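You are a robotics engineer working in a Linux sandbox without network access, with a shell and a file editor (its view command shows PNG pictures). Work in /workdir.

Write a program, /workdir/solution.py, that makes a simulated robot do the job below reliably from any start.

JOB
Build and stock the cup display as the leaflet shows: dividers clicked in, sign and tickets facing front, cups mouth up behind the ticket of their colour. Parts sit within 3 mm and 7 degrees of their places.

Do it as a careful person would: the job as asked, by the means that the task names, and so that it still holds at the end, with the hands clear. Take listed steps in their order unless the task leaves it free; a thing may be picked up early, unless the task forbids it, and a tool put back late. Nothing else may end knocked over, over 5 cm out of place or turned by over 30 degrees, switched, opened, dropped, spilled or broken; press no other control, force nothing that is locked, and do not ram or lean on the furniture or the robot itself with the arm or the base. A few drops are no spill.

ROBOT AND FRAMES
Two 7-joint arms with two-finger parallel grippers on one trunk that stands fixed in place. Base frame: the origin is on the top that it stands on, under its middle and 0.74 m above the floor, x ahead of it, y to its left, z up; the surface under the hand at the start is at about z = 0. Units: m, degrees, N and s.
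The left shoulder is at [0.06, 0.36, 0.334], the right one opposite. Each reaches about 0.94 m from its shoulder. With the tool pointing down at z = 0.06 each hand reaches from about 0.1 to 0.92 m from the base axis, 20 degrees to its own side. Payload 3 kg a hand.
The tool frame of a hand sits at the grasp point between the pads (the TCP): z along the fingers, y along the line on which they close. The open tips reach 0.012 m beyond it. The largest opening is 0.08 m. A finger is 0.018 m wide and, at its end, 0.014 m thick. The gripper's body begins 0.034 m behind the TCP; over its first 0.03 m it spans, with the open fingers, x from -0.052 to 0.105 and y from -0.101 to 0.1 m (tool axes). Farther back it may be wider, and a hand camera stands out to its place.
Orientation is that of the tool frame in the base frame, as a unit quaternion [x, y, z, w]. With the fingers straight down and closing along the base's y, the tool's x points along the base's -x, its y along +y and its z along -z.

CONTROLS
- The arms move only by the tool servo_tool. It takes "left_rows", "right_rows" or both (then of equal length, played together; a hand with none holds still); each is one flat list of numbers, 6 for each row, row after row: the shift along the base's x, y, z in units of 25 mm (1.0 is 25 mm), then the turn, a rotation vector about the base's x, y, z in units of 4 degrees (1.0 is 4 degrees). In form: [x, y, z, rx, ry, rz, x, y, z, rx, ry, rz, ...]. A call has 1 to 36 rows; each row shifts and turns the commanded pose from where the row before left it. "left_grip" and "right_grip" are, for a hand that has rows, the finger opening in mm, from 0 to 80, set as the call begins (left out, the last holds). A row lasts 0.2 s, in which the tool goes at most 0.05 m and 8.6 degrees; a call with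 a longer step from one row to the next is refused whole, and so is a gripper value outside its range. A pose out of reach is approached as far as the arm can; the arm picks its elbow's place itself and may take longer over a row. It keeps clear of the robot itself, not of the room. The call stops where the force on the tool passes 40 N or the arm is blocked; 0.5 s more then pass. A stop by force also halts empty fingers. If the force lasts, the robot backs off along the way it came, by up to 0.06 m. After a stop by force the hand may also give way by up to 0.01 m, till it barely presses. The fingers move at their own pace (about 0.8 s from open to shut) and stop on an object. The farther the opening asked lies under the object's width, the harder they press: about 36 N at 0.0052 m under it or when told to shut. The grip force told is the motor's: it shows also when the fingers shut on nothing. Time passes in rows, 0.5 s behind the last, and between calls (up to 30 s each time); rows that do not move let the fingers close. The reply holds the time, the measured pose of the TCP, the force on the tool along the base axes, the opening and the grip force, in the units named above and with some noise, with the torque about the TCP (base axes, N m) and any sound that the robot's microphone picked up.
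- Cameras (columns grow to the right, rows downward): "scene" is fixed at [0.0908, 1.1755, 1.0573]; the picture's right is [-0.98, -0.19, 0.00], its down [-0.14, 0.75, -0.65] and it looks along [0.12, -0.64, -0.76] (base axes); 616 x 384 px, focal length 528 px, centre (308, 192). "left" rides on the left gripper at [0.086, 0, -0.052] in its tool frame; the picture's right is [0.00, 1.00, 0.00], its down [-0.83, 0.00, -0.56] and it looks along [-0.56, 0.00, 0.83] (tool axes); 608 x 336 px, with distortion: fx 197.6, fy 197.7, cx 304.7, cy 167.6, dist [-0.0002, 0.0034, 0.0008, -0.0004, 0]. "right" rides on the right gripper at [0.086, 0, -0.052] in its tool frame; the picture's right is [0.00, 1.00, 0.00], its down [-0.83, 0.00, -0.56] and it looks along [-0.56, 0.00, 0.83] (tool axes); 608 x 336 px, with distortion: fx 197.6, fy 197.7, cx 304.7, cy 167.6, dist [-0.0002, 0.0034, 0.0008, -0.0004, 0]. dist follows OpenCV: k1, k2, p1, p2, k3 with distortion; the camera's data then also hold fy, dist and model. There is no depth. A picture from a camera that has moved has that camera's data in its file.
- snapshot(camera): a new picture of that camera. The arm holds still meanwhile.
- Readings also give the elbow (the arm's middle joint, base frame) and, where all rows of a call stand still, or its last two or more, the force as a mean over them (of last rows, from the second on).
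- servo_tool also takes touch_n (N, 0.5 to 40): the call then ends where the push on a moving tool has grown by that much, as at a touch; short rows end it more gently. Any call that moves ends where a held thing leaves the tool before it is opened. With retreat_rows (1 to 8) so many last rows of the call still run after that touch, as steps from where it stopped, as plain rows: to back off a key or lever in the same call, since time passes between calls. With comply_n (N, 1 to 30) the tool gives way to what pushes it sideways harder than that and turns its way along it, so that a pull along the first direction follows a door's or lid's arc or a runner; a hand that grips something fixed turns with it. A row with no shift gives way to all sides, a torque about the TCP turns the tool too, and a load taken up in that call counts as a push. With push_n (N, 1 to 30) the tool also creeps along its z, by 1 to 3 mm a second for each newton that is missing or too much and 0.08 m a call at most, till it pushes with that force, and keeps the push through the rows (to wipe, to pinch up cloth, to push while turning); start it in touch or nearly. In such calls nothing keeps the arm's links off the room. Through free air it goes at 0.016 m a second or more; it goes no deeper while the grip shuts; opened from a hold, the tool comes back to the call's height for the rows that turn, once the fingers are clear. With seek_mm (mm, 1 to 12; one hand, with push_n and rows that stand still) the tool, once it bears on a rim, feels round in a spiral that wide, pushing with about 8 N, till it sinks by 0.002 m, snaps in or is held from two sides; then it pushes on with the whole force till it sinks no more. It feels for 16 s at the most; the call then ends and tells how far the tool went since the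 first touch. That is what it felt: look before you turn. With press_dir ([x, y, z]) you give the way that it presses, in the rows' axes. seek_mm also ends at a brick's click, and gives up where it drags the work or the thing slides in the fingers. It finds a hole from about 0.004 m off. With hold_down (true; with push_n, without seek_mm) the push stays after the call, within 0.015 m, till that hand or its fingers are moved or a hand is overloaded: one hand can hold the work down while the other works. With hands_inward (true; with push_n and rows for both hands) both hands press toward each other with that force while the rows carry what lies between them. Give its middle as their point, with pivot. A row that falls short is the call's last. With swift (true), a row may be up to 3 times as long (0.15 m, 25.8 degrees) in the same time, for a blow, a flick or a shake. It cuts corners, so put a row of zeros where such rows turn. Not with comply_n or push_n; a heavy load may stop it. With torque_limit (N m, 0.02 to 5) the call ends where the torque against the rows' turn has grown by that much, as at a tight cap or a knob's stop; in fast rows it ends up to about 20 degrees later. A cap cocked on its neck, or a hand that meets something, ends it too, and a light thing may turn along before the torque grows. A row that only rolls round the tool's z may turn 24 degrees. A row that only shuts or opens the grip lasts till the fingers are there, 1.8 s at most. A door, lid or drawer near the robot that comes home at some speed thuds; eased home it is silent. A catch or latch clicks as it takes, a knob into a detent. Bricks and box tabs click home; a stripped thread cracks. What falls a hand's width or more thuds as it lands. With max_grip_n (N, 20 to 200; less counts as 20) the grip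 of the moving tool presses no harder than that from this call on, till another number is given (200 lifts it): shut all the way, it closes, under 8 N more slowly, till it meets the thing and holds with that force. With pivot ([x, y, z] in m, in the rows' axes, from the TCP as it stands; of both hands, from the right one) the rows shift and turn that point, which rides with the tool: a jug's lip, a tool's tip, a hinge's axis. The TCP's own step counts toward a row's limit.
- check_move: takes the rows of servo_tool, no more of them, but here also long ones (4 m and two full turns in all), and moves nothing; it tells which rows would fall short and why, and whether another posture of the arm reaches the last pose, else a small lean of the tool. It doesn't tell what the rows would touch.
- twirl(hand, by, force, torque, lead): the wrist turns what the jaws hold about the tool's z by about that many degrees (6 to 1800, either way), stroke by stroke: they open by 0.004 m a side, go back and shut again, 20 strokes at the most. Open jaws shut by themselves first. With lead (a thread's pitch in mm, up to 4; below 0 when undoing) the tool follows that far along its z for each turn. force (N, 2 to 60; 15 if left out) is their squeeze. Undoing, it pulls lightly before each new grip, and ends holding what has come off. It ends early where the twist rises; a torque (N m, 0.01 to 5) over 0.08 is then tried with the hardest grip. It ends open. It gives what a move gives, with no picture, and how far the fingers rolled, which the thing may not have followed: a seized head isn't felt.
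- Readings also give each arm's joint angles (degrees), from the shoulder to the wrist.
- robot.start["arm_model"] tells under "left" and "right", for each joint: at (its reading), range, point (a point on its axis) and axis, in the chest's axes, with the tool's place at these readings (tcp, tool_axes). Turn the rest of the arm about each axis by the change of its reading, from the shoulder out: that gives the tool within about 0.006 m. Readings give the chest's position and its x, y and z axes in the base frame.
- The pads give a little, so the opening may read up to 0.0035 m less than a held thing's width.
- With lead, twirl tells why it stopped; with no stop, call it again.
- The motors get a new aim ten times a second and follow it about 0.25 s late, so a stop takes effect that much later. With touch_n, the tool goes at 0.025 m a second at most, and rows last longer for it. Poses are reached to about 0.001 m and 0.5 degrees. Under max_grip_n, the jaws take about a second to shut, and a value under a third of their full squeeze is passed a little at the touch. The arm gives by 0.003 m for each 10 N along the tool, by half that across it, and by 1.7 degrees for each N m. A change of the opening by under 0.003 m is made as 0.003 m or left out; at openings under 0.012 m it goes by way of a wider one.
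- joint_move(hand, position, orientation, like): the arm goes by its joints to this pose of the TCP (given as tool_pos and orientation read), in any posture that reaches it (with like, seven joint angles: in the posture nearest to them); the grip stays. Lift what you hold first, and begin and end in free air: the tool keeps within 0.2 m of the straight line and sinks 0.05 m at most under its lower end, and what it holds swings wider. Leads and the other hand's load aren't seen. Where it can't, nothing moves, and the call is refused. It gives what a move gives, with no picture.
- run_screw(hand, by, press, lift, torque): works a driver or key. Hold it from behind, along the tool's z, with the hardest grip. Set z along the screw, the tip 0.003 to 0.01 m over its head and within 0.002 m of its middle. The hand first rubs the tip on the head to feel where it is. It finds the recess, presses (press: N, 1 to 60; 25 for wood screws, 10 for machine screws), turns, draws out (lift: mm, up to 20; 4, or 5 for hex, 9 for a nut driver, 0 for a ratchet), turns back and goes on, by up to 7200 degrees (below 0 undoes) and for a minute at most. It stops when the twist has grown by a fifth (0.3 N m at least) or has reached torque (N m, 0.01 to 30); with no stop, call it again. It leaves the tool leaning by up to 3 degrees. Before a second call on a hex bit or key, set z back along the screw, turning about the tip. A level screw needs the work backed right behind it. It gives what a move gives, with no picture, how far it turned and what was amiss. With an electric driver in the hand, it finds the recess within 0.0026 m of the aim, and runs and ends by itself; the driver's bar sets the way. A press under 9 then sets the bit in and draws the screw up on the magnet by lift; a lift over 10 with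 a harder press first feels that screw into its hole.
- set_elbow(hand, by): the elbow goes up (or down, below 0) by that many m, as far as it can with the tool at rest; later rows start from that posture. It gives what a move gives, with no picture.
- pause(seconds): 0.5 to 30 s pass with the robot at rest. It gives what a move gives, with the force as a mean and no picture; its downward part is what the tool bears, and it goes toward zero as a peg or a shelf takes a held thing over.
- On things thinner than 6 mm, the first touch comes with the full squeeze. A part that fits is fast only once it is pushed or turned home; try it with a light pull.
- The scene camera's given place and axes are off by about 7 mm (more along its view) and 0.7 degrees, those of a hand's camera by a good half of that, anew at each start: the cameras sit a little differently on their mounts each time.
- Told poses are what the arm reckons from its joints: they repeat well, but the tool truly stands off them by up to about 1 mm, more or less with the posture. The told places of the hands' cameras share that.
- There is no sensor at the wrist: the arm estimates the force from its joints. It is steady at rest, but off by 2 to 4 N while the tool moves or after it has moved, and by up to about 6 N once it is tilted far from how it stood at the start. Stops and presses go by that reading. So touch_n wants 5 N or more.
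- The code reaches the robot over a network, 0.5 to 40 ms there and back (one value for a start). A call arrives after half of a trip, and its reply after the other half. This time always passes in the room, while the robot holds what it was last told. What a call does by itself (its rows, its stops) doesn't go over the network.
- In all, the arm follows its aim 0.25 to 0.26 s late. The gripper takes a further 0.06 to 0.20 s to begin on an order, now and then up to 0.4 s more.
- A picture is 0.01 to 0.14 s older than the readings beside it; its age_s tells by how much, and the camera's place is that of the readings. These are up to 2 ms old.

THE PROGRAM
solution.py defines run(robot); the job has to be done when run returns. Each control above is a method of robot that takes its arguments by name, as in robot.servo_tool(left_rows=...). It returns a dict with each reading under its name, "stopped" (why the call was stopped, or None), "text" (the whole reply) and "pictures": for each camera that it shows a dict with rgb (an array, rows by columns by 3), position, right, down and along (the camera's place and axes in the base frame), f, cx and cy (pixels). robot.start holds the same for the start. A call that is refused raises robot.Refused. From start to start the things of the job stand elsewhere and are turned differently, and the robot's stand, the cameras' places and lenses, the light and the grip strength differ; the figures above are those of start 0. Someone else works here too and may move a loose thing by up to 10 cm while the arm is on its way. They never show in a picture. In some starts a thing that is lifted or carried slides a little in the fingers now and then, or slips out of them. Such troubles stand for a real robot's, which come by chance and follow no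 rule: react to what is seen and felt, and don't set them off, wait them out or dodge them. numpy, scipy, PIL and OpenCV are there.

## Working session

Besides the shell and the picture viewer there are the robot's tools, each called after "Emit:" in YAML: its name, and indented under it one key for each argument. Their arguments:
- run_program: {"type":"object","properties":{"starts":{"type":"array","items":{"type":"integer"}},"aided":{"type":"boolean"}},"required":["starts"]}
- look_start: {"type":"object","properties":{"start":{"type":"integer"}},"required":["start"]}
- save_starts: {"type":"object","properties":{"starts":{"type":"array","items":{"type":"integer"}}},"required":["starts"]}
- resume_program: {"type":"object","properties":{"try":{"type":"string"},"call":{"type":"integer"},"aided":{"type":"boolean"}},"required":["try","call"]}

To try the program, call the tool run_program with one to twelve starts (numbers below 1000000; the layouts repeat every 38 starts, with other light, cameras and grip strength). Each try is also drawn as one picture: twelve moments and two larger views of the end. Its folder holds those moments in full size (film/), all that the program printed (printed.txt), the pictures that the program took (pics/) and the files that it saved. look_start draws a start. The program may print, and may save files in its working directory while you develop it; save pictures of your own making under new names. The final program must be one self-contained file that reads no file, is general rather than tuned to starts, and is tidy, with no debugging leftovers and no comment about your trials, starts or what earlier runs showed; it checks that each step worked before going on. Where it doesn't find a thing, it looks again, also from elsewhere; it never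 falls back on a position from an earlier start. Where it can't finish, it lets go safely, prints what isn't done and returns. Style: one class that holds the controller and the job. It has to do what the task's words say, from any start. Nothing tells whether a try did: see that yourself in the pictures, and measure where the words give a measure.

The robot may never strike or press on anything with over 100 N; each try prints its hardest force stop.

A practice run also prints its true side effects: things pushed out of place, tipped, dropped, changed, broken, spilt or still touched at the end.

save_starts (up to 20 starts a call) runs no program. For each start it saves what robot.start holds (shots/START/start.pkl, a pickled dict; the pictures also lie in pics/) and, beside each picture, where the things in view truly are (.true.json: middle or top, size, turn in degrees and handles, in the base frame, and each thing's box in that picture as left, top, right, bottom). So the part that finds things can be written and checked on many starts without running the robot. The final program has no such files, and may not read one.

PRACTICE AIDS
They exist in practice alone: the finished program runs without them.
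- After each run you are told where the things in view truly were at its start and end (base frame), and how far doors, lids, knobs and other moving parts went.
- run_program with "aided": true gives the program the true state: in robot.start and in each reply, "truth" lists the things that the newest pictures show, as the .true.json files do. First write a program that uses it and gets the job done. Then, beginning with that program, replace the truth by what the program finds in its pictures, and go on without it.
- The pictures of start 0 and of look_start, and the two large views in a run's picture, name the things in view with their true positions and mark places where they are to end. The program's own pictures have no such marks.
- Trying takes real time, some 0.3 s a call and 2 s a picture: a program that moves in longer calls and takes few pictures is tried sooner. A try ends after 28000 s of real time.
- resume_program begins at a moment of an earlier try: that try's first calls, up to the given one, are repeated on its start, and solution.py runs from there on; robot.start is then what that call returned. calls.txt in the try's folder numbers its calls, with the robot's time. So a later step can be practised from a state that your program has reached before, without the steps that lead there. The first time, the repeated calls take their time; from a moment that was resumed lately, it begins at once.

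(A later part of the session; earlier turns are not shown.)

```bash
cd /workdir; ls; wc -l src/*.py; cat build.sh
```

```text
aided.py
al.py
ba_tray.py
base.py
build.sh
cupx.py
cupy.py
data.py
dd.py
dev.py
drops.py
ed.py
ex1.py
ex10.py
ex11.py
ex12.py
ex13.py
ex14.py
ex2.py
ex3.py
ex4.py
ex5.py
ex6.py
ex7.py
ex8.py
ex9.py
fit.py
ft.py
ft2.py
held.py
hv.py
hv2.py
hv3.py
hv4.py
hv5.py
ins.py
kin.py
lc.py
lc2.py
lc3.py
lg.sh
log.txt
mock.py
mont.py
nose.py
pics
pl3.py
plan2.py
plantest.py
probe.py
rt.py
runs
shots
sight.py
sl.py
slips.py
smoke.py
solution.py
src
st.py
start0
sw.py
sw2.py
t1.py
t2.py
t3.py
t4.py
t5.py
tab.py
tf.py
tip.py
tmp
ua.py
ub.py
vis.py
x1.py
x2.py
x3.py
x4.py
x5.py
x6.py
z_run.py
   275 src/a_geom.py
   110 src/b_model.py
   125 src/c_grasp.py
   463 src/d_sight.py
   233 src/e_motion.py
   235 src/f_look.py
   228 src/g_handle.py
   228 src/h_insert.py
    85 src/i_job.py
  1982 total
#!/bin/bash
# build.sh [extra files] -> solution.py
cd /workdir; cat src/[a-y]_*.py "$@" > solution.py
```

```bash
cd /workdir; cat src/i_job.py
```

```text
    # ------------------------------------------------------------ the job

    def free_hands(self):
        """Gets the hands clear and empty."""
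        for hand in HANDS:
            self.servo(hand, rest=2)
            if self.tool(hand)[2, 3] < 0.1 or self.load[hand]:
                self.rise(hand, 0.05)
            with contextlib.suppress(RuntimeError):
                self.check_load(hand)
            if self.load[hand]:
                self.put_back(hand)

    def recover(self):
        """Frees the hands and looks where things are now: round the place of the setback, then all over the bench."""
        x, y = self.at_work
        self.free_hands()
        for item in self.things:
            item.inspected = False
        views, searched = self.look_round(x, y), []
        self.follow_tray(views)
        self.take_stock(views, (x - 0.16, y - 0.16), (x + 0.16, y + 0.16), upset=True)
        for kind, spot in self.leads + [(kind, np.array([x, y])) for kind in KIT]:
            if kind in self.missing() and not any(kind == other and norm(spot - near) < 0.1 for other, near in searched):
                searched.append((kind, spot))
                self.search_fallen(kind, spot)
        if self.missing():
            self.take_stock(self.look_over_bench(self.random.uniform(-40, 40)), *BENCH, upset=True)
        self.leads = [(kind, spot) for kind, spot in searched if kind in self.missing()]
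        self.just_looked = True

    def do_step(self, kind):
        """Brings the parts of one kind to their places, with a few attempts for each."""
        attempts, upset = 0, False
        while (left := len(self.open_places(kind))) and attempts < ATTEMPTS:
            try:
                if upset:
                    self.recover()
                upset = False
                if kind in ("stop", "ticket") and self.rack and (drag := self.plan_drag(self.rack)):
                    self.drag(drag)
                plan = next(filter(None, self.plans(kind)), None)
                if not plan:
                    raise RuntimeError(f"no way to bring a {kind} to its place")
                if plan.hold:
                    self.carry_out(plan)
                else:
                    self.sweep(plan)
            except (RuntimeError, self.robot.Refused) as setback:
                print(f"Setback: {setback}.")
                self.shunned.append(self.last_goal)
                upset = True
            attempts += 1
            if len(self.open_places(kind)) < left:
                attempts, self.berth, self.shunned = 0, 0.0, []
        if upset:
            self.free_hands()

    def withdraw(self, hand):
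        """Lowers whatever the hand still holds until it bears on something, lets go and raises the arm."""
        if self.load[hand]:
            self.servo(hand, shift(z=-self.tool(hand)[2, 3]) @ self.aim[hand], touch_n=6)
            self.set_opening(hand, self.opening(hand) + 12 * MM)
            self.load[hand] = None
        if self.tool(hand)[2, 3] < 0.1:
            self.rise(hand, 0.08)
        self.park(hand)

    def run(self):
        try:
            self.survey()
            for kind in KIT:
                self.do_step(kind)
                for _ in range(2 if kind in ("cup", "sign") else 0):
                    if not self.review_cups():
                        break
                    self.do_step("cup")
        except (RuntimeError, self.robot.Refused) as failure:
            print(f"Stopping: {failure}.")
        for hand in HANDS:
            with contextlib.suppress(RuntimeError, self.robot.Refused):
                self.withdraw(hand)
        left = [" ".join(filter(None, (place.colour, place.kind))) for place in self.places if not place.item]
        print("The display is built and stocked." if self.places and not left else f"Not done: {', '.join(left) or 'all'}.")
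```

```bash
cd /workdir; cat src/h_insert.py
```

```text
    # ------------------------------------------------------------ taking and leaving

    def grip(self, hand, item, hold):
        """Shuts the fingers on a part. False if they do not meet it."""
        before = self.opening(hand)
        self.set_opening(hand, hold.shut, max_grip_n=hold.force)
        self.load[hand] = SimpleNamespace(item=item, hold=hold, pose=inverse(hold.pose))
        if not self.holds(hand):
            self.load[hand] = None
            self.set_opening(hand, before)
        return bool(self.load[hand])

    def holds(self, hand):
        hold = self.load[hand].hold
        if hold.shut:
            return self.now[f"{hand}_grasp_force"] > 0.6
        return max(hold.width - 12 * MM, hold.width / 2) < self.opening(hand) < hold.width + 2.5 * MM

    def check_load(self, hand):
        if self.load[hand] and not self.holds(hand):
            load, item, self.load[hand] = self.load[hand], self.load[hand].item, None
            self.at_work = (self.tool(hand) @ load.pose)[:2, 3]
            self.leads += [(item.kind, self.at_work), (item.kind, item.pose[:2, 3])]
            self.things, self.lost = [other for other in self.things if other is not item], [item]
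            raise RuntimeError(f"a {item.kind} slipped out of the {hand} hand")

    def rise(self, hand, height):
        self.servo(hand, shift(z=min(height, 0.02)) @ self.aim[hand], pace=5 * MM)
        if height > 0.02:
            self.servo(hand, shift(z=height - 0.02) @ self.aim[hand])

    def reach_down(self, hand, tool, hold):
        """Lowers the open hand round a part. Where the fingers have little room, they feel for the gap."""
        narrow = hold.opening - hold.width < 4 * MM
        for aside in PROBES if narrow else PROBES[:1]:
            goal = tool @ shift(y=aside)
            if not self.servo(hand, shift(z=0.02 if narrow else 0.035) @ goal, touch_n=12):
                return False
            self.servo(hand, goal, touch_n=5 if narrow else 8, pace=3 * MM)
            if norm(self.tool(hand)[:3, 3] - goal[:3, 3]) < 2.5 * MM:
                return True
            if not self.now["stopped"]:
                return False
            self.rise(hand, 4 * MM)
        return False

    def take_hold(self, plan):
        hand, item, hold = plan.hand, plan.item, plan.hold
        self.at_work = item.pose[:2, 3]
        self.park(OTHER[hand])
        self.set_opening(hand, hold.opening)
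        self.travel(hand, plan.joints)
        self.look_again(hand, item)
        reached = self.reach_down(hand, item.pose @ hold.pose, hold)
        if reached and not (upright(item) or hold.shut) and self.feel(hand, shift(z=-6 * MM) @ self.aim[hand]):
            self.rise(hand, 1 * MM)
        if not (reached and self.grip(hand, item, hold)):
            self.rise(hand, LIFT[item.kind])
            raise RuntimeError(f"the {hand} hand missed a {item.kind}")

    def pick(self, plan):
        self.take_hold(plan)
        self.rise(plan.hand, LIFT[plan.item.kind])
        self.check_load(plan.hand)

    def drag(self, plan):
        hand, rack = plan.hand, plan.item.stand
        self.take_hold(plan)
        start = self.tool(hand)[:3, 3]
        self.servo(hand, frame(plan.step) @ self.aim[hand], touch_n=12, pace=4 * MM)
        self.move_stand(rack, frame((self.tool(hand)[:3, 3] - start) * (1, 1, 0)) @ rack.pose)
        self.set_opening(hand, plan.hold.release)
        self.load[hand] = None
        self.rise(hand, LIFT[plan.item.kind])

    def sweep(self, plan):
        hand = plan.hand
        self.at_work = plan.item.pose[:2, 3] + plan.step[:2] / 2
        self.park(OTHER[hand])
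        self.set_opening(hand, 0, max_grip_n=200)
        self.travel(hand, plan.joints)
        if self.servo(hand, shift(z=0.025) @ plan.tool, touch_n=8) and self.feel(hand, shift(z=-4 * MM) @ plan.tool):
            self.servo(hand, frame(plan.step) @ self.aim[hand], pace=4 * MM, push_n=8, press_dir=[0, 0, -1])
        self.rise(hand, LIFT[plan.item.kind])
        self.recover()

    def hand_over(self, plan):
        giver, taker, second = plan.hand, plan.leave.hand, plan.leave.hold
        self.travel(giver, plan.meeting.give)
        self.check_load(giver)
        self.set_opening(taker, second.opening)
        self.travel(taker, plan.meeting.take)
        tool = self.tool(giver) @ self.load[giver].pose @ second.pose
        taken = self.servo(taker, tool, touch_n=8, pace=5 * MM) and self.grip(taker, plan.item, second)
        leaving = giver if taken else taker
        if taken:
            self.set_opening(giver, plan.hold.opening)
            self.load[giver] = None
        self.servo(leaving, self.aim[leaving] @ shift(z=-BACK_OFF), pace=0.01)
        self.park(leaving)
        if not taken:
            raise RuntimeError(f"the {taker} hand missed the {plan.item.kind} in the other hand")

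    def feel(self, hand, goal):
        """Lowers the tool to the goal. True if it bears on something first, which one more short step has to confirm."""
        while not self.servo(hand, goal, touch_n=5, pace=1.2 * MM):
            here = self.tool(hand)
            if not self.now["stopped"]:
                raise RuntimeError(f"the {hand} arm fell short")
            self.servo(hand, shift(z=-2 * MM) @ here, rest=1)
            self.check_load(hand)
            if here[2, 3] - self.tool(hand)[2, 3] < 1 * MM:
                self.servo(hand, here)
                return True
            if self.tool(hand)[2, 3] < goal[2, 3]:
                break
        return False

    def insert(self, hand, end, side):
        """Sets one lower corner into the slot, slides it to the slot's end, levels the part and lowers it."""
        load = self.load[hand]
        kind = load.item.kind
        pitch, beyond = ENTRY_PITCH[kind], RIM_TOUCH[kind]

        def tool_at(along, across, sink, pitch=pitch, wag=0.0):
            return end @ pitched(kind, side, along, across, sink, pitch, wag) @ inverse(load.pose)

        def felt():
            return slot_offsets(kind, side, inverse(end) @ self.tool(hand) @ load.pose)

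        # The part may have slid in the fingers: a touch beyond the slot's end tells how low it hangs.
        if not self.servo(hand, tool_at(beyond, 0, -20 * MM), touch_n=12):
            raise RuntimeError(f"the {kind} met something above its slot")
        if self.feel(hand, tool_at(beyond, 0, 2.5 * MM)):
            load.pose = load.pose @ shift(z=felt()[2])
        entries = [(-3.5 * MM, across) for across in PROBES]
        if kind == "divider":
            entries.insert(1, (-9 * MM, 0))
        for along, across in entries:
            self.servo(hand, tool_at(*felt()[:2], -3 * MM), tool_at(along, across, -3 * MM), pace=3 * MM)
            if not self.feel(hand, tool_at(along, across, 4 * MM)) or felt()[2] > 2 * MM:
                break
        else:
            raise RuntimeError(f"the {kind} did not find its slot")
        sink = min(felt()[2] - 0.5 * MM, 3.5 * MM)
        for _ in range(3):
            unhindered = self.servo(hand, tool_at(beyond + 2.5 * MM, across, sink), touch_n=5, pace=1 * MM)
            if felt()[0] > along + 2 * MM:
                break
        if unhindered and kind != "sign":
            raise RuntimeError(f"the {kind} did not meet the end of its slot")
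        along = felt()[0]
        self.servo(hand, tool_at(along, across, sink, 0), pace=2 * MM)
        if kind == "sign":
            # Left upright it might fall back in its wide slot, so it is leant on the front lip.
            across += 3.2 * MM
            self.servo(hand, tool_at(along, across, sink, 0), pace=2 * MM)
        bottom = SLOT_DEPTH - load.hold.drop
        self.feel(hand, tool_at(along - 0.3 * MM, across, bottom + (0 if load.hold.drop else 3 * MM), 0))
        enough = 3 * MM if kind == "divider" else max(bottom - 4 * MM, 5.5 * MM)
        if felt()[2] > enough:
            return
        # The trailing corner hangs on the slot's lip: it is wagged from side to side under a light push.
        along, across, _ = felt()
        for wag in WAGS:
            self.servo(hand, tool_at(along, across, min(felt()[2] + 2.5 * MM, bottom + MM), 0, wag), pace=1.5 * MM, rest=2)
            if felt()[2] > enough + 0.5 * MM:
                self.feel(hand, tool_at(along, across, bottom, 0))
                return
        raise RuntimeError(f"the {kind} jams in its slot")

    def click_in(self, hand, leave):
        """Presses on a divider with one shut finger, ever harder, until it is heard to snap home."""
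        tool = fingertip_on(leave.end, leave.hold)
        self.set_opening(hand, 0, max_grip_n=200)
        self.servo(hand, shift(z=0.012) @ tool, touch_n=12)
        if self.feel(hand, shift(z=-4 * MM) @ tool):
            touching = min(self.tool(hand), tool, key=lambda pose: pose[2, 3])
            for depth in np.arange(4, 17, 1.5) * MM:
                if self.snapped or not self.servo(hand, shift(z=-depth) @ touching, pace=2 * MM, rest=2):
                    break
        self.servo(hand, shift(z=0.05) @ tool, pace=0.01)
        if not self.snapped:
            raise RuntimeError("a divider did not click in")

    def set_down(self, hand, end):
        tool = end @ inverse(self.load[hand].pose)
        if not self.servo(hand, shift(z=0.02) @ tool, touch_n=8, pace=0.01):
            raise RuntimeError("the part met something above its place")
        self.feel(hand, shift(z=-3 * MM) @ tool)

    def put(self, leave):
        hand = leave.hand
        item = self.load[hand].item
        self.travel(hand, leave.joints)
        self.at_work = leave.end[:2, 3]
        self.check_load(hand)
        if leave.side:
            self.insert(hand, leave.end, leave.side)
        else:
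            self.set_down(hand, leave.end)
        self.set_opening(hand, leave.opening)
        self.load[hand], item.pose, item.stand = None, leave.end, None
        self.rise(hand, LIFT[item.kind])

    def put_back(self, hand):
        """Frees a hand that could not finish: the part goes back to where it was, or onto a clear spot."""
        item, hold = self.load[hand].item, self.load[hand].hold
        origin = [] if item.stand else [SimpleNamespace(pose=item.pose, slotted=item.kind == "sign")]
        self.known = {}
        for spot in itertools.chain(origin, self.resting_spots(item)):
            if leave := self.way_to_leave(hand, item, hold, spot):
                return self.put(leave)
        raise RuntimeError(f"there is nowhere to leave the {item.kind}")

    def carry_out(self, plan):
        item, leave = plan.item, plan.leave
        self.pick(plan)
        if plan.meeting:
            self.hand_over(plan)
        self.snapped = False
        self.put(leave)
        final = any(plan.place is place for place in self.places)
        if final and item.kind == "divider" and not self.snapped:
            self.click_in(leave.hand, leave)
        if self.check_placed(leave.hand, item) and final:
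            plan.place.item, item.place = item, plan.place
```

```bash
cd /workdir; cat src/g_handle.py
```

```text
    # ------------------------------------------------------------ choosing a grasp

    def approach(self, hand, item, stages, clearance):
        """The posture above the last of some low tool poses, each with its opening, from which the hand reaches all."""
        key = (hand, id(item), *((np.round(tool, 4) + 0.0).tobytes() for tool, _ in stages), stages[0][1])
            if id(item) not in self.known:
                self.known[id(item)] = np.array(self.solids(without=[item]))
            self.known[key] = self.search_approach(hand, stages, self.known[id(item)], LIFT[item.kind], clearance)

    def search_approach(self, hand, stages, solids, lift, clearance):
        gap = FAR
        for tool, opening in stages:
            spheres = hand_spheres(opening)
            centres = np.array([apply(shift(z=up) @ tool, spheres[:, :3]) for up in (0, 0.008, 0.02)])
            gap = min(gap, solid_gaps(centres, spheres[:, 3], solids).min() - clearance)
            if gap < 0 or solid_gaps(centres, spheres[:, 3], ROBOT_SOLIDS).min() < self.berth:
                return None
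        poses = [tool for tool, _ in stages]
        poses += [shift(z=share * lift) @ poses[-1] for share in (0.5, 1)]
        found = self.posture_for(hand, poses, BODY_SPHERES, solids, -0.01, RAISED)
        if found:
            found.cost += np.exp(-gap / (2 * MM))
            found.cost += 2 * sum(hand == other and np.abs(pose - poses[-1]).max() < 0.05 for other, pose in self.shunned)
        return found

    def way_to_take(self, hand, item, hold):
        clearance = min(1 * MM, (hold.opening - hold.width) / 2 - 1.5 * MM) if upright(item) else 1.5 * MM
        if item.kind == "cup":
            clearance = -0.5 * MM
        return self.approach(hand, item, [(item.pose @ hold.pose, hold.opening)], clearance)

    def way_to_leave(self, hand, item, hold, place):
        """The cheapest way to leave the part at the place: its end pose, its leading side and the posture above."""
        ways, opening = [], hold.release if place.slotted or item.kind == "cup" else hold.width + 16 * MM
        if not upright(place):
            opening = hold.opening
        for end, side in itertools.product(alike(item.kind, place.pose), hold.sides if place.slotted else (0,)):
            stages = [(shift(z=hold.drop * abs(side)) @ end @ hold.pose, opening)]
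            if side:
                entries = [pitched(item.kind, side, along, 0, sink, ENTRY_PITCH[item.kind])
                           for along, sink in ((0, 4 * MM), (RIM_TOUCH[item.kind], 2.5 * MM))]
                stages += [(end @ entry @ hold.pose, hold.width) for entry in entries]
            if side and item.kind == "divider":
                stages.insert(0, (fingertip_on(end, hold), 0))
            way = self.approach(hand, item, stages, -0.5 * MM if hold.drop else 0.5 * MM)
            if way:
                ways.append(SimpleNamespace(hand=hand, hold=hold, end=end, side=side, opening=opening, **vars(way)))
        return min(ways, key=lambda way: way.cost, default=None)

    def plan_transfer(self, item, place, bound=np.inf):
        """The cheapest way in which one hand takes an upright part and leaves it at the place."""
        best = None
        for hold, hand in itertools.product(grasps_from_above(item.kind) if upright(item) else (), HANDS):
            if hold.cost + 1.0 > bound:
                break
            leave = self.way_to_leave(hand, item, hold, place)
            take = leave and hold.cost + leave.cost < bound and self.way_to_take(hand, item, hold)
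            cost = take and hold.cost + take.cost + leave.cost + 4 * max(detour(hand, [take.joints, leave.joints]) - 0.08, 0)
            if take and cost < bound:
                bound = cost
                best = SimpleNamespace(item=item, place=place, hand=hand, hold=hold, joints=take.joints,
                                       meeting=None, leave=leave, cost=bound)
        return best

    def plan_meeting(self, giver, item, first, second, picked):
        """Where in the air, and in which postures, one hand can pass a part to the other from the posture `picked`."""
        taker, solids = OTHER[giver], self.solids(without=[item]) + [LOW_THINGS]
        back, best = shift(z=-BACK_OFF), None
        loaded = np.vstack([hand_spheres(first.opening), part_spheres(item.kind, inverse(first.pose))])
        for pose in meeting_poses(giver, first, second, item.pose[1, 3]):
            spheres = np.vstack([hand_spheres(second.opening), part_spheres(item.kind, inverse(second.pose))])
            if solid_gaps(apply(pose @ second.pose, spheres[:, :3]), spheres[:, 3], solids).min() < TRAVEL_MARGIN:
                continue
            give = self.posture_for(giver, [pose @ first.pose @ back, pose @ first.pose], loaded, solids, TRAVEL_MARGIN, RAISED)
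            take = give and self.posture_for(taker, [pose @ second.pose, pose @ second.pose @ back],
                                             WRIST_SPHERE, solids, TRAVEL_MARGIN, give.joints)
            if take and give.cost + take.cost < 3:
                cost = give.cost + take.cost + 10 * detour(giver, [picked, give.joints]) + 5 * pose[2, 3]
                if not best or cost < best.cost:
                    best = SimpleNamespace(give=give.joints, take=take.joints, cost=cost)
            if best and best.cost < 3.5:
                break
        return best

    def plan_handover(self, item, place, bound=np.inf):
        """A way in which one hand picks up a fallen part and the other takes it over by its top."""
        if upright(item):
            return None
        holds = grasps_when_tipped(item) if item.kind == "cup" else grasps_when_fallen(item)
        takes = [(hand, hold, self.way_to_take(hand, item, hold)) for hold, hand in itertools.product(holds, HANDS)]
        takes = sorted((take for take in takes if take[2]), key=lambda take: take[1].cost + take[2].cost)
        for hand, first, take in takes:
            cost = first.cost + take.cost
            for second in grasps_in_the_air(item.kind) if cost < bound else ():
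                leave = hands_apart(first, second) and self.way_to_leave(OTHER[hand], item, second, place)
                meeting = leave and self.plan_meeting(hand, item, first, second, take.joints)
                if meeting:
                    return SimpleNamespace(item=item, place=place, hand=hand, hold=first, joints=take.joints,
                                           meeting=meeting, leave=leave, cost=cost)
        return None

    def resting_spots(self, item):
        """Clear spots in and around the tray on which a part can stand for a while."""
        spots = [(x, y, 0) for x, y in ((0.15, -0.08), (0.15, 0), (0.15, 0.08), (0, -0.18), (0, 0.18), (0.08, 0.2), (0, 0.25))]
        spots += [(x, y, SEAT) for y in LANES.values() for x in (-0.03, 0.03)]
        others = self.solids(without=[item])[1:]
        for (x, y, z), yaw in itertools.product(spots, (0, 90, 180, 270)):
            pose = self.tray.pose @ planar(x, y, yaw, z + SIZE[item.kind][2] / 2)
            spheres = part_spheres(item.kind, shift(z=0.02) @ pose)
            if solid_gaps(spheres[:, :3], spheres[:, 3], others).min() > 10 * MM:
                yield SimpleNamespace(pose=pose, slotted=False)

    def plan_regrasp(self, item, place, bound=np.inf):
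        """A way to stand a part on a spot from which it can be taken anew and brought to its place."""
        best, pose = None, item.pose
        for spot in self.resting_spots(item):
            item.pose = spot.pose
            second = self.plan_transfer(item, place, bound - 1.0)
            item.pose = pose
            first = second and (self.plan_transfer if upright(item) else self.plan_handover)(item, spot, bound - second.cost)
            if first:
                best, bound = first, first.cost + second.cost - 0.3
                best.cost += second.cost
        return best

    def ways_to_take(self, item):
        for hold, hand in itertools.product(grasps_from_above(item.kind), HANDS):
            way = self.way_to_take(hand, item, hold)
            if way and way.cost < 3:
                yield SimpleNamespace(item=item, hand=hand, hold=hold, joints=way.joints)

    def move_stand(self, stand, pose):
        """Notes that a rack or holder now stands elsewhere, with the parts in it."""
        for item in self.things:
            if item.stand is stand:
                item.pose = pose @ inverse(stand.pose) @ item.pose
        stand.pose, self.known = pose, {}

    def plan_drag(self, rack):
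        """If a card is out of reach, a way to draw the rack a little by another, so that all are within reach."""
        cards = [item for item in self.things if item.stand is rack]
        self.known, here = {}, rack.pose
        reachable = [card for card in cards if next(self.ways_to_take(card), None)]
        if len(reachable) in (0, len(cards)):
            return None
        handles = [way for card in reachable for way in itertools.islice(self.ways_to_take(card), 4)]
        others, plan = self.solids(without=[rack, *cards])[1:], None
        for distance, angle in itertools.product((0.025, 0.04), (0, 40, -40, 75, -75, 110)):
            step = apply(turn("z", angle), (distance, 0, 0)) + rack.home[:3, 3] - here[:3, 3]
            spheres = part_spheres("rack", frame(step) @ here)
            if not plan and solid_gaps(spheres[:, :3], spheres[:, 3], others).min() > 3 * MM:
                self.move_stand(rack, frame(step) @ here)
                if all(next(self.ways_to_take(card), None) for card in cards):
                    plan = next((way for way in handles if self.way_to_take(way.hand, way.item, way.hold)), None)
                if plan:
                    plan.step = step
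                self.move_stand(rack, here)
        return plan

    def plan_sweep(self, item):
        """A way to slide a fallen flat part under the fingertips onto the open table, away from what it leans on."""
        if upright(item) or item.kind not in REST_HEIGHT:
            return None
        others, points = self.solids(without=[item])[1:], part_spheres(item.kind, item.pose)[:, :3]
        downhill = -np.clip(item.pose[2, :3] / (0.15, 1, 0.4), -1, 1) * SIZE[item.kind] * (0.2, 0, 0.3)
        x, y, z = apply(item.pose, downhill)

        def gaps(step):
            return solid_gaps(points + np.linspace(0 * step, step, 33)[:, None], 0.0, others).min(1)

        def room(step):
            return solid_gaps((points + step) * (1, 1, 0), 0.0, [*others, *ROBOT_SOLIDS]).min()

        steps = [apply(turn("z", angle), (distance, 0, 0))
                 for distance in (0.05, 0.08, 0.12, 0.16, 0.2) for angle in range(0, 360, 30)]
        steps = [step for step in steps if gaps(step).min() > min(gaps(step)[0], 2 * MM) - 1 * MM and room(step) > 0.012]
        for step in sorted(steps, key=lambda step: norm(step) - 4 * gaps(0.02 * unit(step))[-1] - 10 * room(step)
                           + 0.3 * norm(step + (x, y, 0) - WITHIN_REACH)):
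            tools = [planar(x, y, yaw, z + 14 * MM) @ DOWN for yaw in range(0, 360, 45)]
            ways = [SimpleNamespace(item=item, hand=hand, hold=None, tool=tool, step=step, **vars(way))
                    for tool, hand in itertools.product(tools, HANDS)
                    if (way := self.approach(hand, item, [(frame(share * step) @ tool, 0) for share in (1, 0.5, 0)], 0))]
            if ways:
                return min(ways, key=lambda way: way.cost)
        return None

    def vacant(self, place, item):
        """Whether no other loose part lies on the place."""
        others = [row for other in self.things if other.kind in KIT and not other.place and other is not item
                  for row in solids_of(other)]
        spheres = part_spheres(item.kind, place.pose)
        return solid_gaps(spheres[:, :3], spheres[:, 3], [WALLS[0], *others]).min() > 0

    def open_places(self, kind):
        return [place for place in self.places if place.kind == kind and not place.item]

    def plan_placing(self, kind, loose):
        """The plan for bringing one of some parts to a place. The middle lane's card should not go in last, for want of room."""
        places = self.open_places(kind)
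        if kind in ("stop", "ticket"):
            first = [place for place in places if place.lane == 0 or len(places) != 2]
        else:
            first = places[:1]
        later = [place for place in places if not any(place is other for other in first)]
        for places, (planner, good_enough) in itertools.product(
                (first, later), ((self.plan_transfer, 2), (self.plan_handover, 2), (self.plan_regrasp, 6))):
            best = None
            if planner == self.plan_regrasp:
                middle = np.mean([item.pose[:3, 3] for item in loose] or [np.zeros(3)], 0)
                loose = sorted(loose, key=lambda item: norm(item.pose[:3, 3] - middle))
            for place, item in itertools.product(places, loose):
                if item.colour == place.colour and self.vacant(place, item) and not (best and best.cost < good_enough):
                    best = planner(item, place, best.cost if best else np.inf) or best
            if best:
                return best
        return None

    def plans(self, kind):
        """Plans for the next part of a kind, best first. A divider on the tray is seen to before it gets hemmed in."""
        self.known = {}
        loose = [item for item in self.things if item.kind == kind and not item.place]
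        for items in ([item for item in loose if kind == "divider" and not self.unclaimed(item.pose, ["tray"])], loose):
            yield from (self.plan_sweep(item) for item in items if abs(item.pose[2, 2]) > 0.3)
            yield self.plan_placing(kind, items)
            yield from map(self.plan_sweep, items)
```

```bash
cd /workdir; cat src/f_look.py
```

```text
    # ------------------------------------------------------------ looking

    def look(self, hand):
        self.servo(hand, rest=1)
        picture = self.robot.snapshot(camera=hand)["pictures"][hand]
        return view_of(hand, picture, self.tool(hand), self.mounts[hand], self.opening(hand), self.on_tool(hand))

    def look_from(self, poses, hands=HANDS, enough=np.inf):
        """Pictures from those of the tool poses that an empty hand reaches, the nearer hand first."""
        views = []
        for pose in poses:
            for hand in sorted(hands, key=lambda hand: pose[1, 3] * MIRROR[hand][1]):
                if len(views) < enough and not self.load[hand] and self.go_to(hand, pose):
                    self.set_opening(hand, 0.08)
                    views.append(self.look(hand))
                    break
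        return views

    def look_over_bench(self, azimuth=0):
        spots = [(0.49, y) for y in (0.1, 0.3, 0.5, 0.7)] + [(0.3, y) for y in (0.7, 0.5, 0.3, 0.1, -0.1, -0.3, -0.5)]
        spots += [(0.49, y) for y in (-0.5, -0.3, -0.1)]
        return self.look_from([looking_at(x, y, azimuth) for x, y in spots])

    def look_round(self, x, y):
        poses = [looking_at(x + dx, y + dy, azimuth, 12, 0.36) for azimuth in (0, 60, -60)
                 for dx, dy in ((0, 0.09), (0, -0.09), (0.1, 0))]
        return self.look_from(poses, enough=3)

    def look_closely(self, x, y):
        return self.look_from([looking_at(x, y, azimuth, 32, 0.22) for azimuth in (90, -90, 0, 45, -45, 135, -135)], enough=3)

    def find_tray(self, views):
        """Adds close views of what looks most like the tray and calibrates the cameras on it. Its pose, if it is the tray."""
        def align():
            for hand in {view.hand for view in views}:
                align_by_pads([view for view in views if view.hand == hand])

        align()
        model = looks("tray")
        for _, pose in candidates(views, model.sought, *BENCH, model.yaws, 1):
            for hand in HANDS[::-1]:
                poses = [looking_at(*pose[:2, 3], azimuth, lean, distance)
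                         for lean, distance in ((20, 0.3), (35, 0.33)) for azimuth in (90, -90, 0, 45, -45, 120)]
                views += self.look_from(poses, [hand], enough=3)
            align()
            mounts, pose = calibrated(views, pose)
            if all(support([view for view in views if view.hand == hand], model.edges, pose)[0] > 0.5 for hand in HANDS):
                self.mounts = mounts
                return pose
        return None

    def survey(self):
        """Finds the tray, how the cameras sit, the parts, and what else the arms must keep off."""
        views = []
        for azimuth in (0, 45, -45):
            views += self.look_over_bench(azimuth)
            if (pose := self.find_tray(views)) is not None:
                break
        else:
            raise RuntimeError("the tray is nowhere to be seen")
        self.tray, self.at_work = thing("tray", pose), pose[:2, 3]
        self.things, self.places = [self.tray], places_in(pose)
        self.take_stock(views, *BENCH)
        if self.missing():
            views += self.look_over_bench(30)
            self.take_stock(views, *BENCH)
        self.fixtures = [TABLE, *WALLS, *self.obstacles(views)]

    def obstacles(self, views):
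        """The leaflets on their stands and the tall things of other jobs."""
        feet = []
        for fit in sightings(views, "leaflet", (self.tray.pose[0, 3] + 0.15, BENCH[0][1]), BENCH[1], 12):
            if all(norm(fit.pose[:3, 3] - foot[:3, 3]) > 0.4 for foot in feet):
                feet.append(fit.pose)
        found = [leaflet_solid(foot) for foot in feet] or NOT_YET_SEEN[1:]
        columns = columns_over(views, *BENCH)
        known = found + [row for item in self.things for row in solids_of(item)]
        strange = solid_gaps(columns * (1, 1, 0) + (0, 0, 0.01), 0.0, known) > 0.022
        return found + [post(x, y, 0, height + 0.015, 0.012) for x, y, height in columns[strange]]

    # ------------------------------------------------------------ keeping track of the parts

    def missing(self):
        return [kind for kind, count in KIT.items() if sum(item.kind == kind for item in self.things) < count]

    def take_stock(self, views, low, high, upset=False):
        """Replaces what is known of the loose things between two corners of the table by what the views show."""
        def stays(item):
            x, y = (item.stand or item).pose[:2, 3]
            inside = low[0] < x < high[0] and low[1] < y < high[1]
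            return item.place or item.inspected or item.kind in ("tray", "holder") or not inside

        doubtful = [item for item in self.things if not stays(item)] + self.lost
        self.things, self.lost = [item for item in self.things if stays(item)], []
        for item in doubtful:
            if item.kind in KIT and not item.stand:
                fit = measured(views, guise_of(item), item.pose)
                if fit.share > 0.55 and item.pose[2, 2] > 0.998:
                    item.pose = fit.pose
                    self.things.append(item)
                else:
                    self.leads.append((item.kind, item.pose[:2, 3]))
        if not any(item is self.rack for item in self.things):
            for fit in sightings(views, "rack", low, high, 2)[:1]:
                self.read_rack(views, fit.pose)
        for kind in ("sign", "cup", "divider"):
            guises = [kind, *lying_guises(kind)] if kind in self.missing() else []
            fits = [fit for guise in guises for fit in sightings(views, guise, low, high, 3 * KIT[kind])]
            for fit in sorted(fits, key=lambda fit: -fit.merit):
                item = thing(kind, fit.pose)
                if kind in self.missing() and self.unclaimed(fit.pose, (kind, "tray")):
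                    if upset and (kind == "divider" or not upright(item)):
                        self.inspect(kind, fit.pose[:2, 3])
                    else:
                        self.note(views, item)

    def unclaimed(self, pose, kinds):
        """Whether no known thing of these kinds stands where a part is sighted."""
        others = [row for item in self.things if item.kind in kinds for row in solids_of(item)]
        return solid_gaps(np.array([[*pose[:2, 3], 8 * MM]]), 0.0, [WALLS[0], *others])[0] > 4 * MM

    def note(self, views, item):
        """Adds a sighted part to the known things, the right way round."""
        if item.kind == "cup":
            item.colour = colour_of(views, item.pose)
        if item.kind == "ticket":
            item.pose = label_out(views, item.pose)
        if item.kind == "divider" and upright(item) and item.pose[0, 0] < 0:
            item.pose = measured(views, "divider", item.pose @ turn("z", 180)).pose
        if item.kind == "divider" and not upright(item):
            item.pose = nose_found(views, item.pose)
        if item.kind == "sign" and self.unclaimed(item.pose, ["tray"]):
            foot = apply(item.pose, (0, 0, -SIZE["sign"][2] / 2))
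            self.things = [other for other in self.things if other.kind != "holder"]
            self.things.append(thing("holder", planar(*foot[:2], yaw_of(item.pose))))
        if item.kind != "cup" or item.colour:
            self.things.append(item)

    def wanted(self, kind):
        """A part of this kind that is not among the known things."""
        had = [item.colour for item in self.things if item.kind == kind]
        return thing(kind, np.eye(4), next(colour for colour in LANES if colour not in had) if kind == "ticket" else None)

    def inspect(self, kind, spot):
        """Looks closely at what may be a missing part. True if it is one, however it has come to rest."""
        item, views = self.wanted(kind), self.look_closely(*spot) or self.look_round(*spot)
        for fit in fallen_sightings(views, guise_of(item), spot, 0.035):
            if fit.merit > 0.5 and self.unclaimed(fit.pose, KIT):
                item.pose, item.inspected = fit.pose, True
                self.note(views, item)
                return kind != "cup" or bool(item.colour)
        return False

    def search_fallen(self, kind, spot):
        """Looks for a missing part round a spot: from afar, then closely at what may be it."""
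        tried = []
        for fit in fallen_sightings(self.look_round(*spot), guise_of(self.wanted(kind)), spot, 0.14):
            where = fit.pose[:2, 3]
            if len(tried) < 4 and self.unclaimed(fit.pose, KIT) and all(norm(where - other) > 0.03 for other in tried):
                tried.append(where)
                if self.inspect(kind, where):
                    return

    def follow_tray(self, views):
        """Notes where the tray is now, with all that is in it, if it has been pushed."""
        here, edges = self.tray.pose, looks("tray").edges
        for fit in sightings(views, "tray", here[:2, 3] - 0.12, here[:2, 3] + 0.12, 1):
            if fit.evidence > 1.15 * support(views, edges, here)[1]:
                change = measured(self.look_closely(*fit.pose[:2, 3]) + views, "tray", fit.pose).pose @ inverse(here)
                for each in (self.tray, *self.places, *(place.item for place in self.places if place.item)):
                    each.pose = change @ each.pose

    def read_rack(self, views, pose):
        """Notes the rack and the cards in it. The tickets' prices face away from the stops."""
        def tickets(pose):
            shares = [{colour: measured(views, f"{colour} ticket", pose @ slot, (2, 1.5)).share for colour in LANES}
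                      for slot in RACK_SLOTS["ticket"]]
            return [(max(share, key=share.get), pose @ slot)
                    for slot, share in zip(RACK_SLOTS["ticket"], shares) if max(share.values()) > 0.4]

        pose = max(pose, pose @ turn("z", 180), key=lambda pose: len(tickets(pose)))
        home = self.rack.home if self.rack and norm(self.rack.home[:3, 3] - pose[:3, 3]) < 0.05 else pose
        self.rack = thing("rack", pose)
        self.rack.home = home
        self.things += [self.rack, *(thing("ticket", slot, colour, self.rack) for colour, slot in tickets(pose))]
        stops = sorted((measured(views, "stop", pose @ slot, (1.5,)).share, index) for index, slot in enumerate(RACK_SLOTS["stop"]))
        for share, index in stops[::-1]:
            if share > 0.3 and "stop" in self.missing():
                self.things.append(thing("stop", pose @ RACK_SLOTS["stop"][index], stand=self.rack))

    def look_again(self, hand, item):
        """Measures a part anew from just above it, with the camera of the hand that is to take it."""
        views = [self.look(hand)]
        whole = item.stand or item
        edges = np.vstack([moved(looks(guise_of(other)).edges, inverse(whole.pose) @ other.pose)
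                           for other in self.things if other is whole or other.stand is whole])
        fit = best_fit(views, edges, [whole.pose], freedom_of(guise_of(whole), whole.pose), (6, 4, 3, 2, 1.5))
        just_seen, self.just_looked = self.just_looked, False
        if fit.share > 0.35:
            self.move_stand(whole, fit.pose)
        elif not just_seen:
            raise RuntimeError(f"a {item.kind} does not show where it was")

    def check_placed(self, hand, item):
        """Whether a part that was just let go stands where it should. The depth felt in its slot vouches for a clear one."""
        if item.kind in ("divider", "stop"):
            return True
        guesses, edges = [item.pose], looks(guise_of(item)).edges
        freedom = np.eye(6)[:, (0, 1, 4)] * (1, 1, 30) if item.kind == "ticket" else freedom_of(item.kind, item.pose)
        if item.kind == "sign":
            foot = shift(z=SIZE["sign"][2] / 2)
            guesses = [item.pose @ inverse(foot) @ turn("x", lean) @ foot for lean in range(-6, 7, 2)]
        for thorough in (item.kind == "sign", True):
            views = self.look_round(*item.pose[:2, 3]) if thorough else [self.look(hand)]
            fit = best_fit(views, edges, guesses, freedom, (5, 3, 2, 1.5))
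            if fit.share > 0.35:
                break
        else:
            raise RuntimeError(f"a {item.kind} is not where it was let go")
        off, askew = step_between(item.pose, fit.pose)
        true = norm(off) < TOLERANCE[item.kind] and norm(askew) < 5
        if item.kind != "ticket" or not true:
            item.pose = fit.pose
        return true

    def review_cups(self):
        """Looks over the display and takes the cups that no longer stand true off the list of what is done."""
        views, displaced = self.look_round(*self.tray.pose[:2, 3]), False
        for place in self.places:
            if views and place.kind == "cup" and (item := place.item):
                fit = measured(views, "cup", item.pose, (5, 3, 2, 1.5))
                if fit.share < 0.35 or norm(fit.pose[:3, 3] - place.pose[:3, 3]) > 1.2 * TOLERANCE["cup"]:
                    item.pose, item.place, place.item, displaced = fit.pose, None, None, True
        return displaced
```

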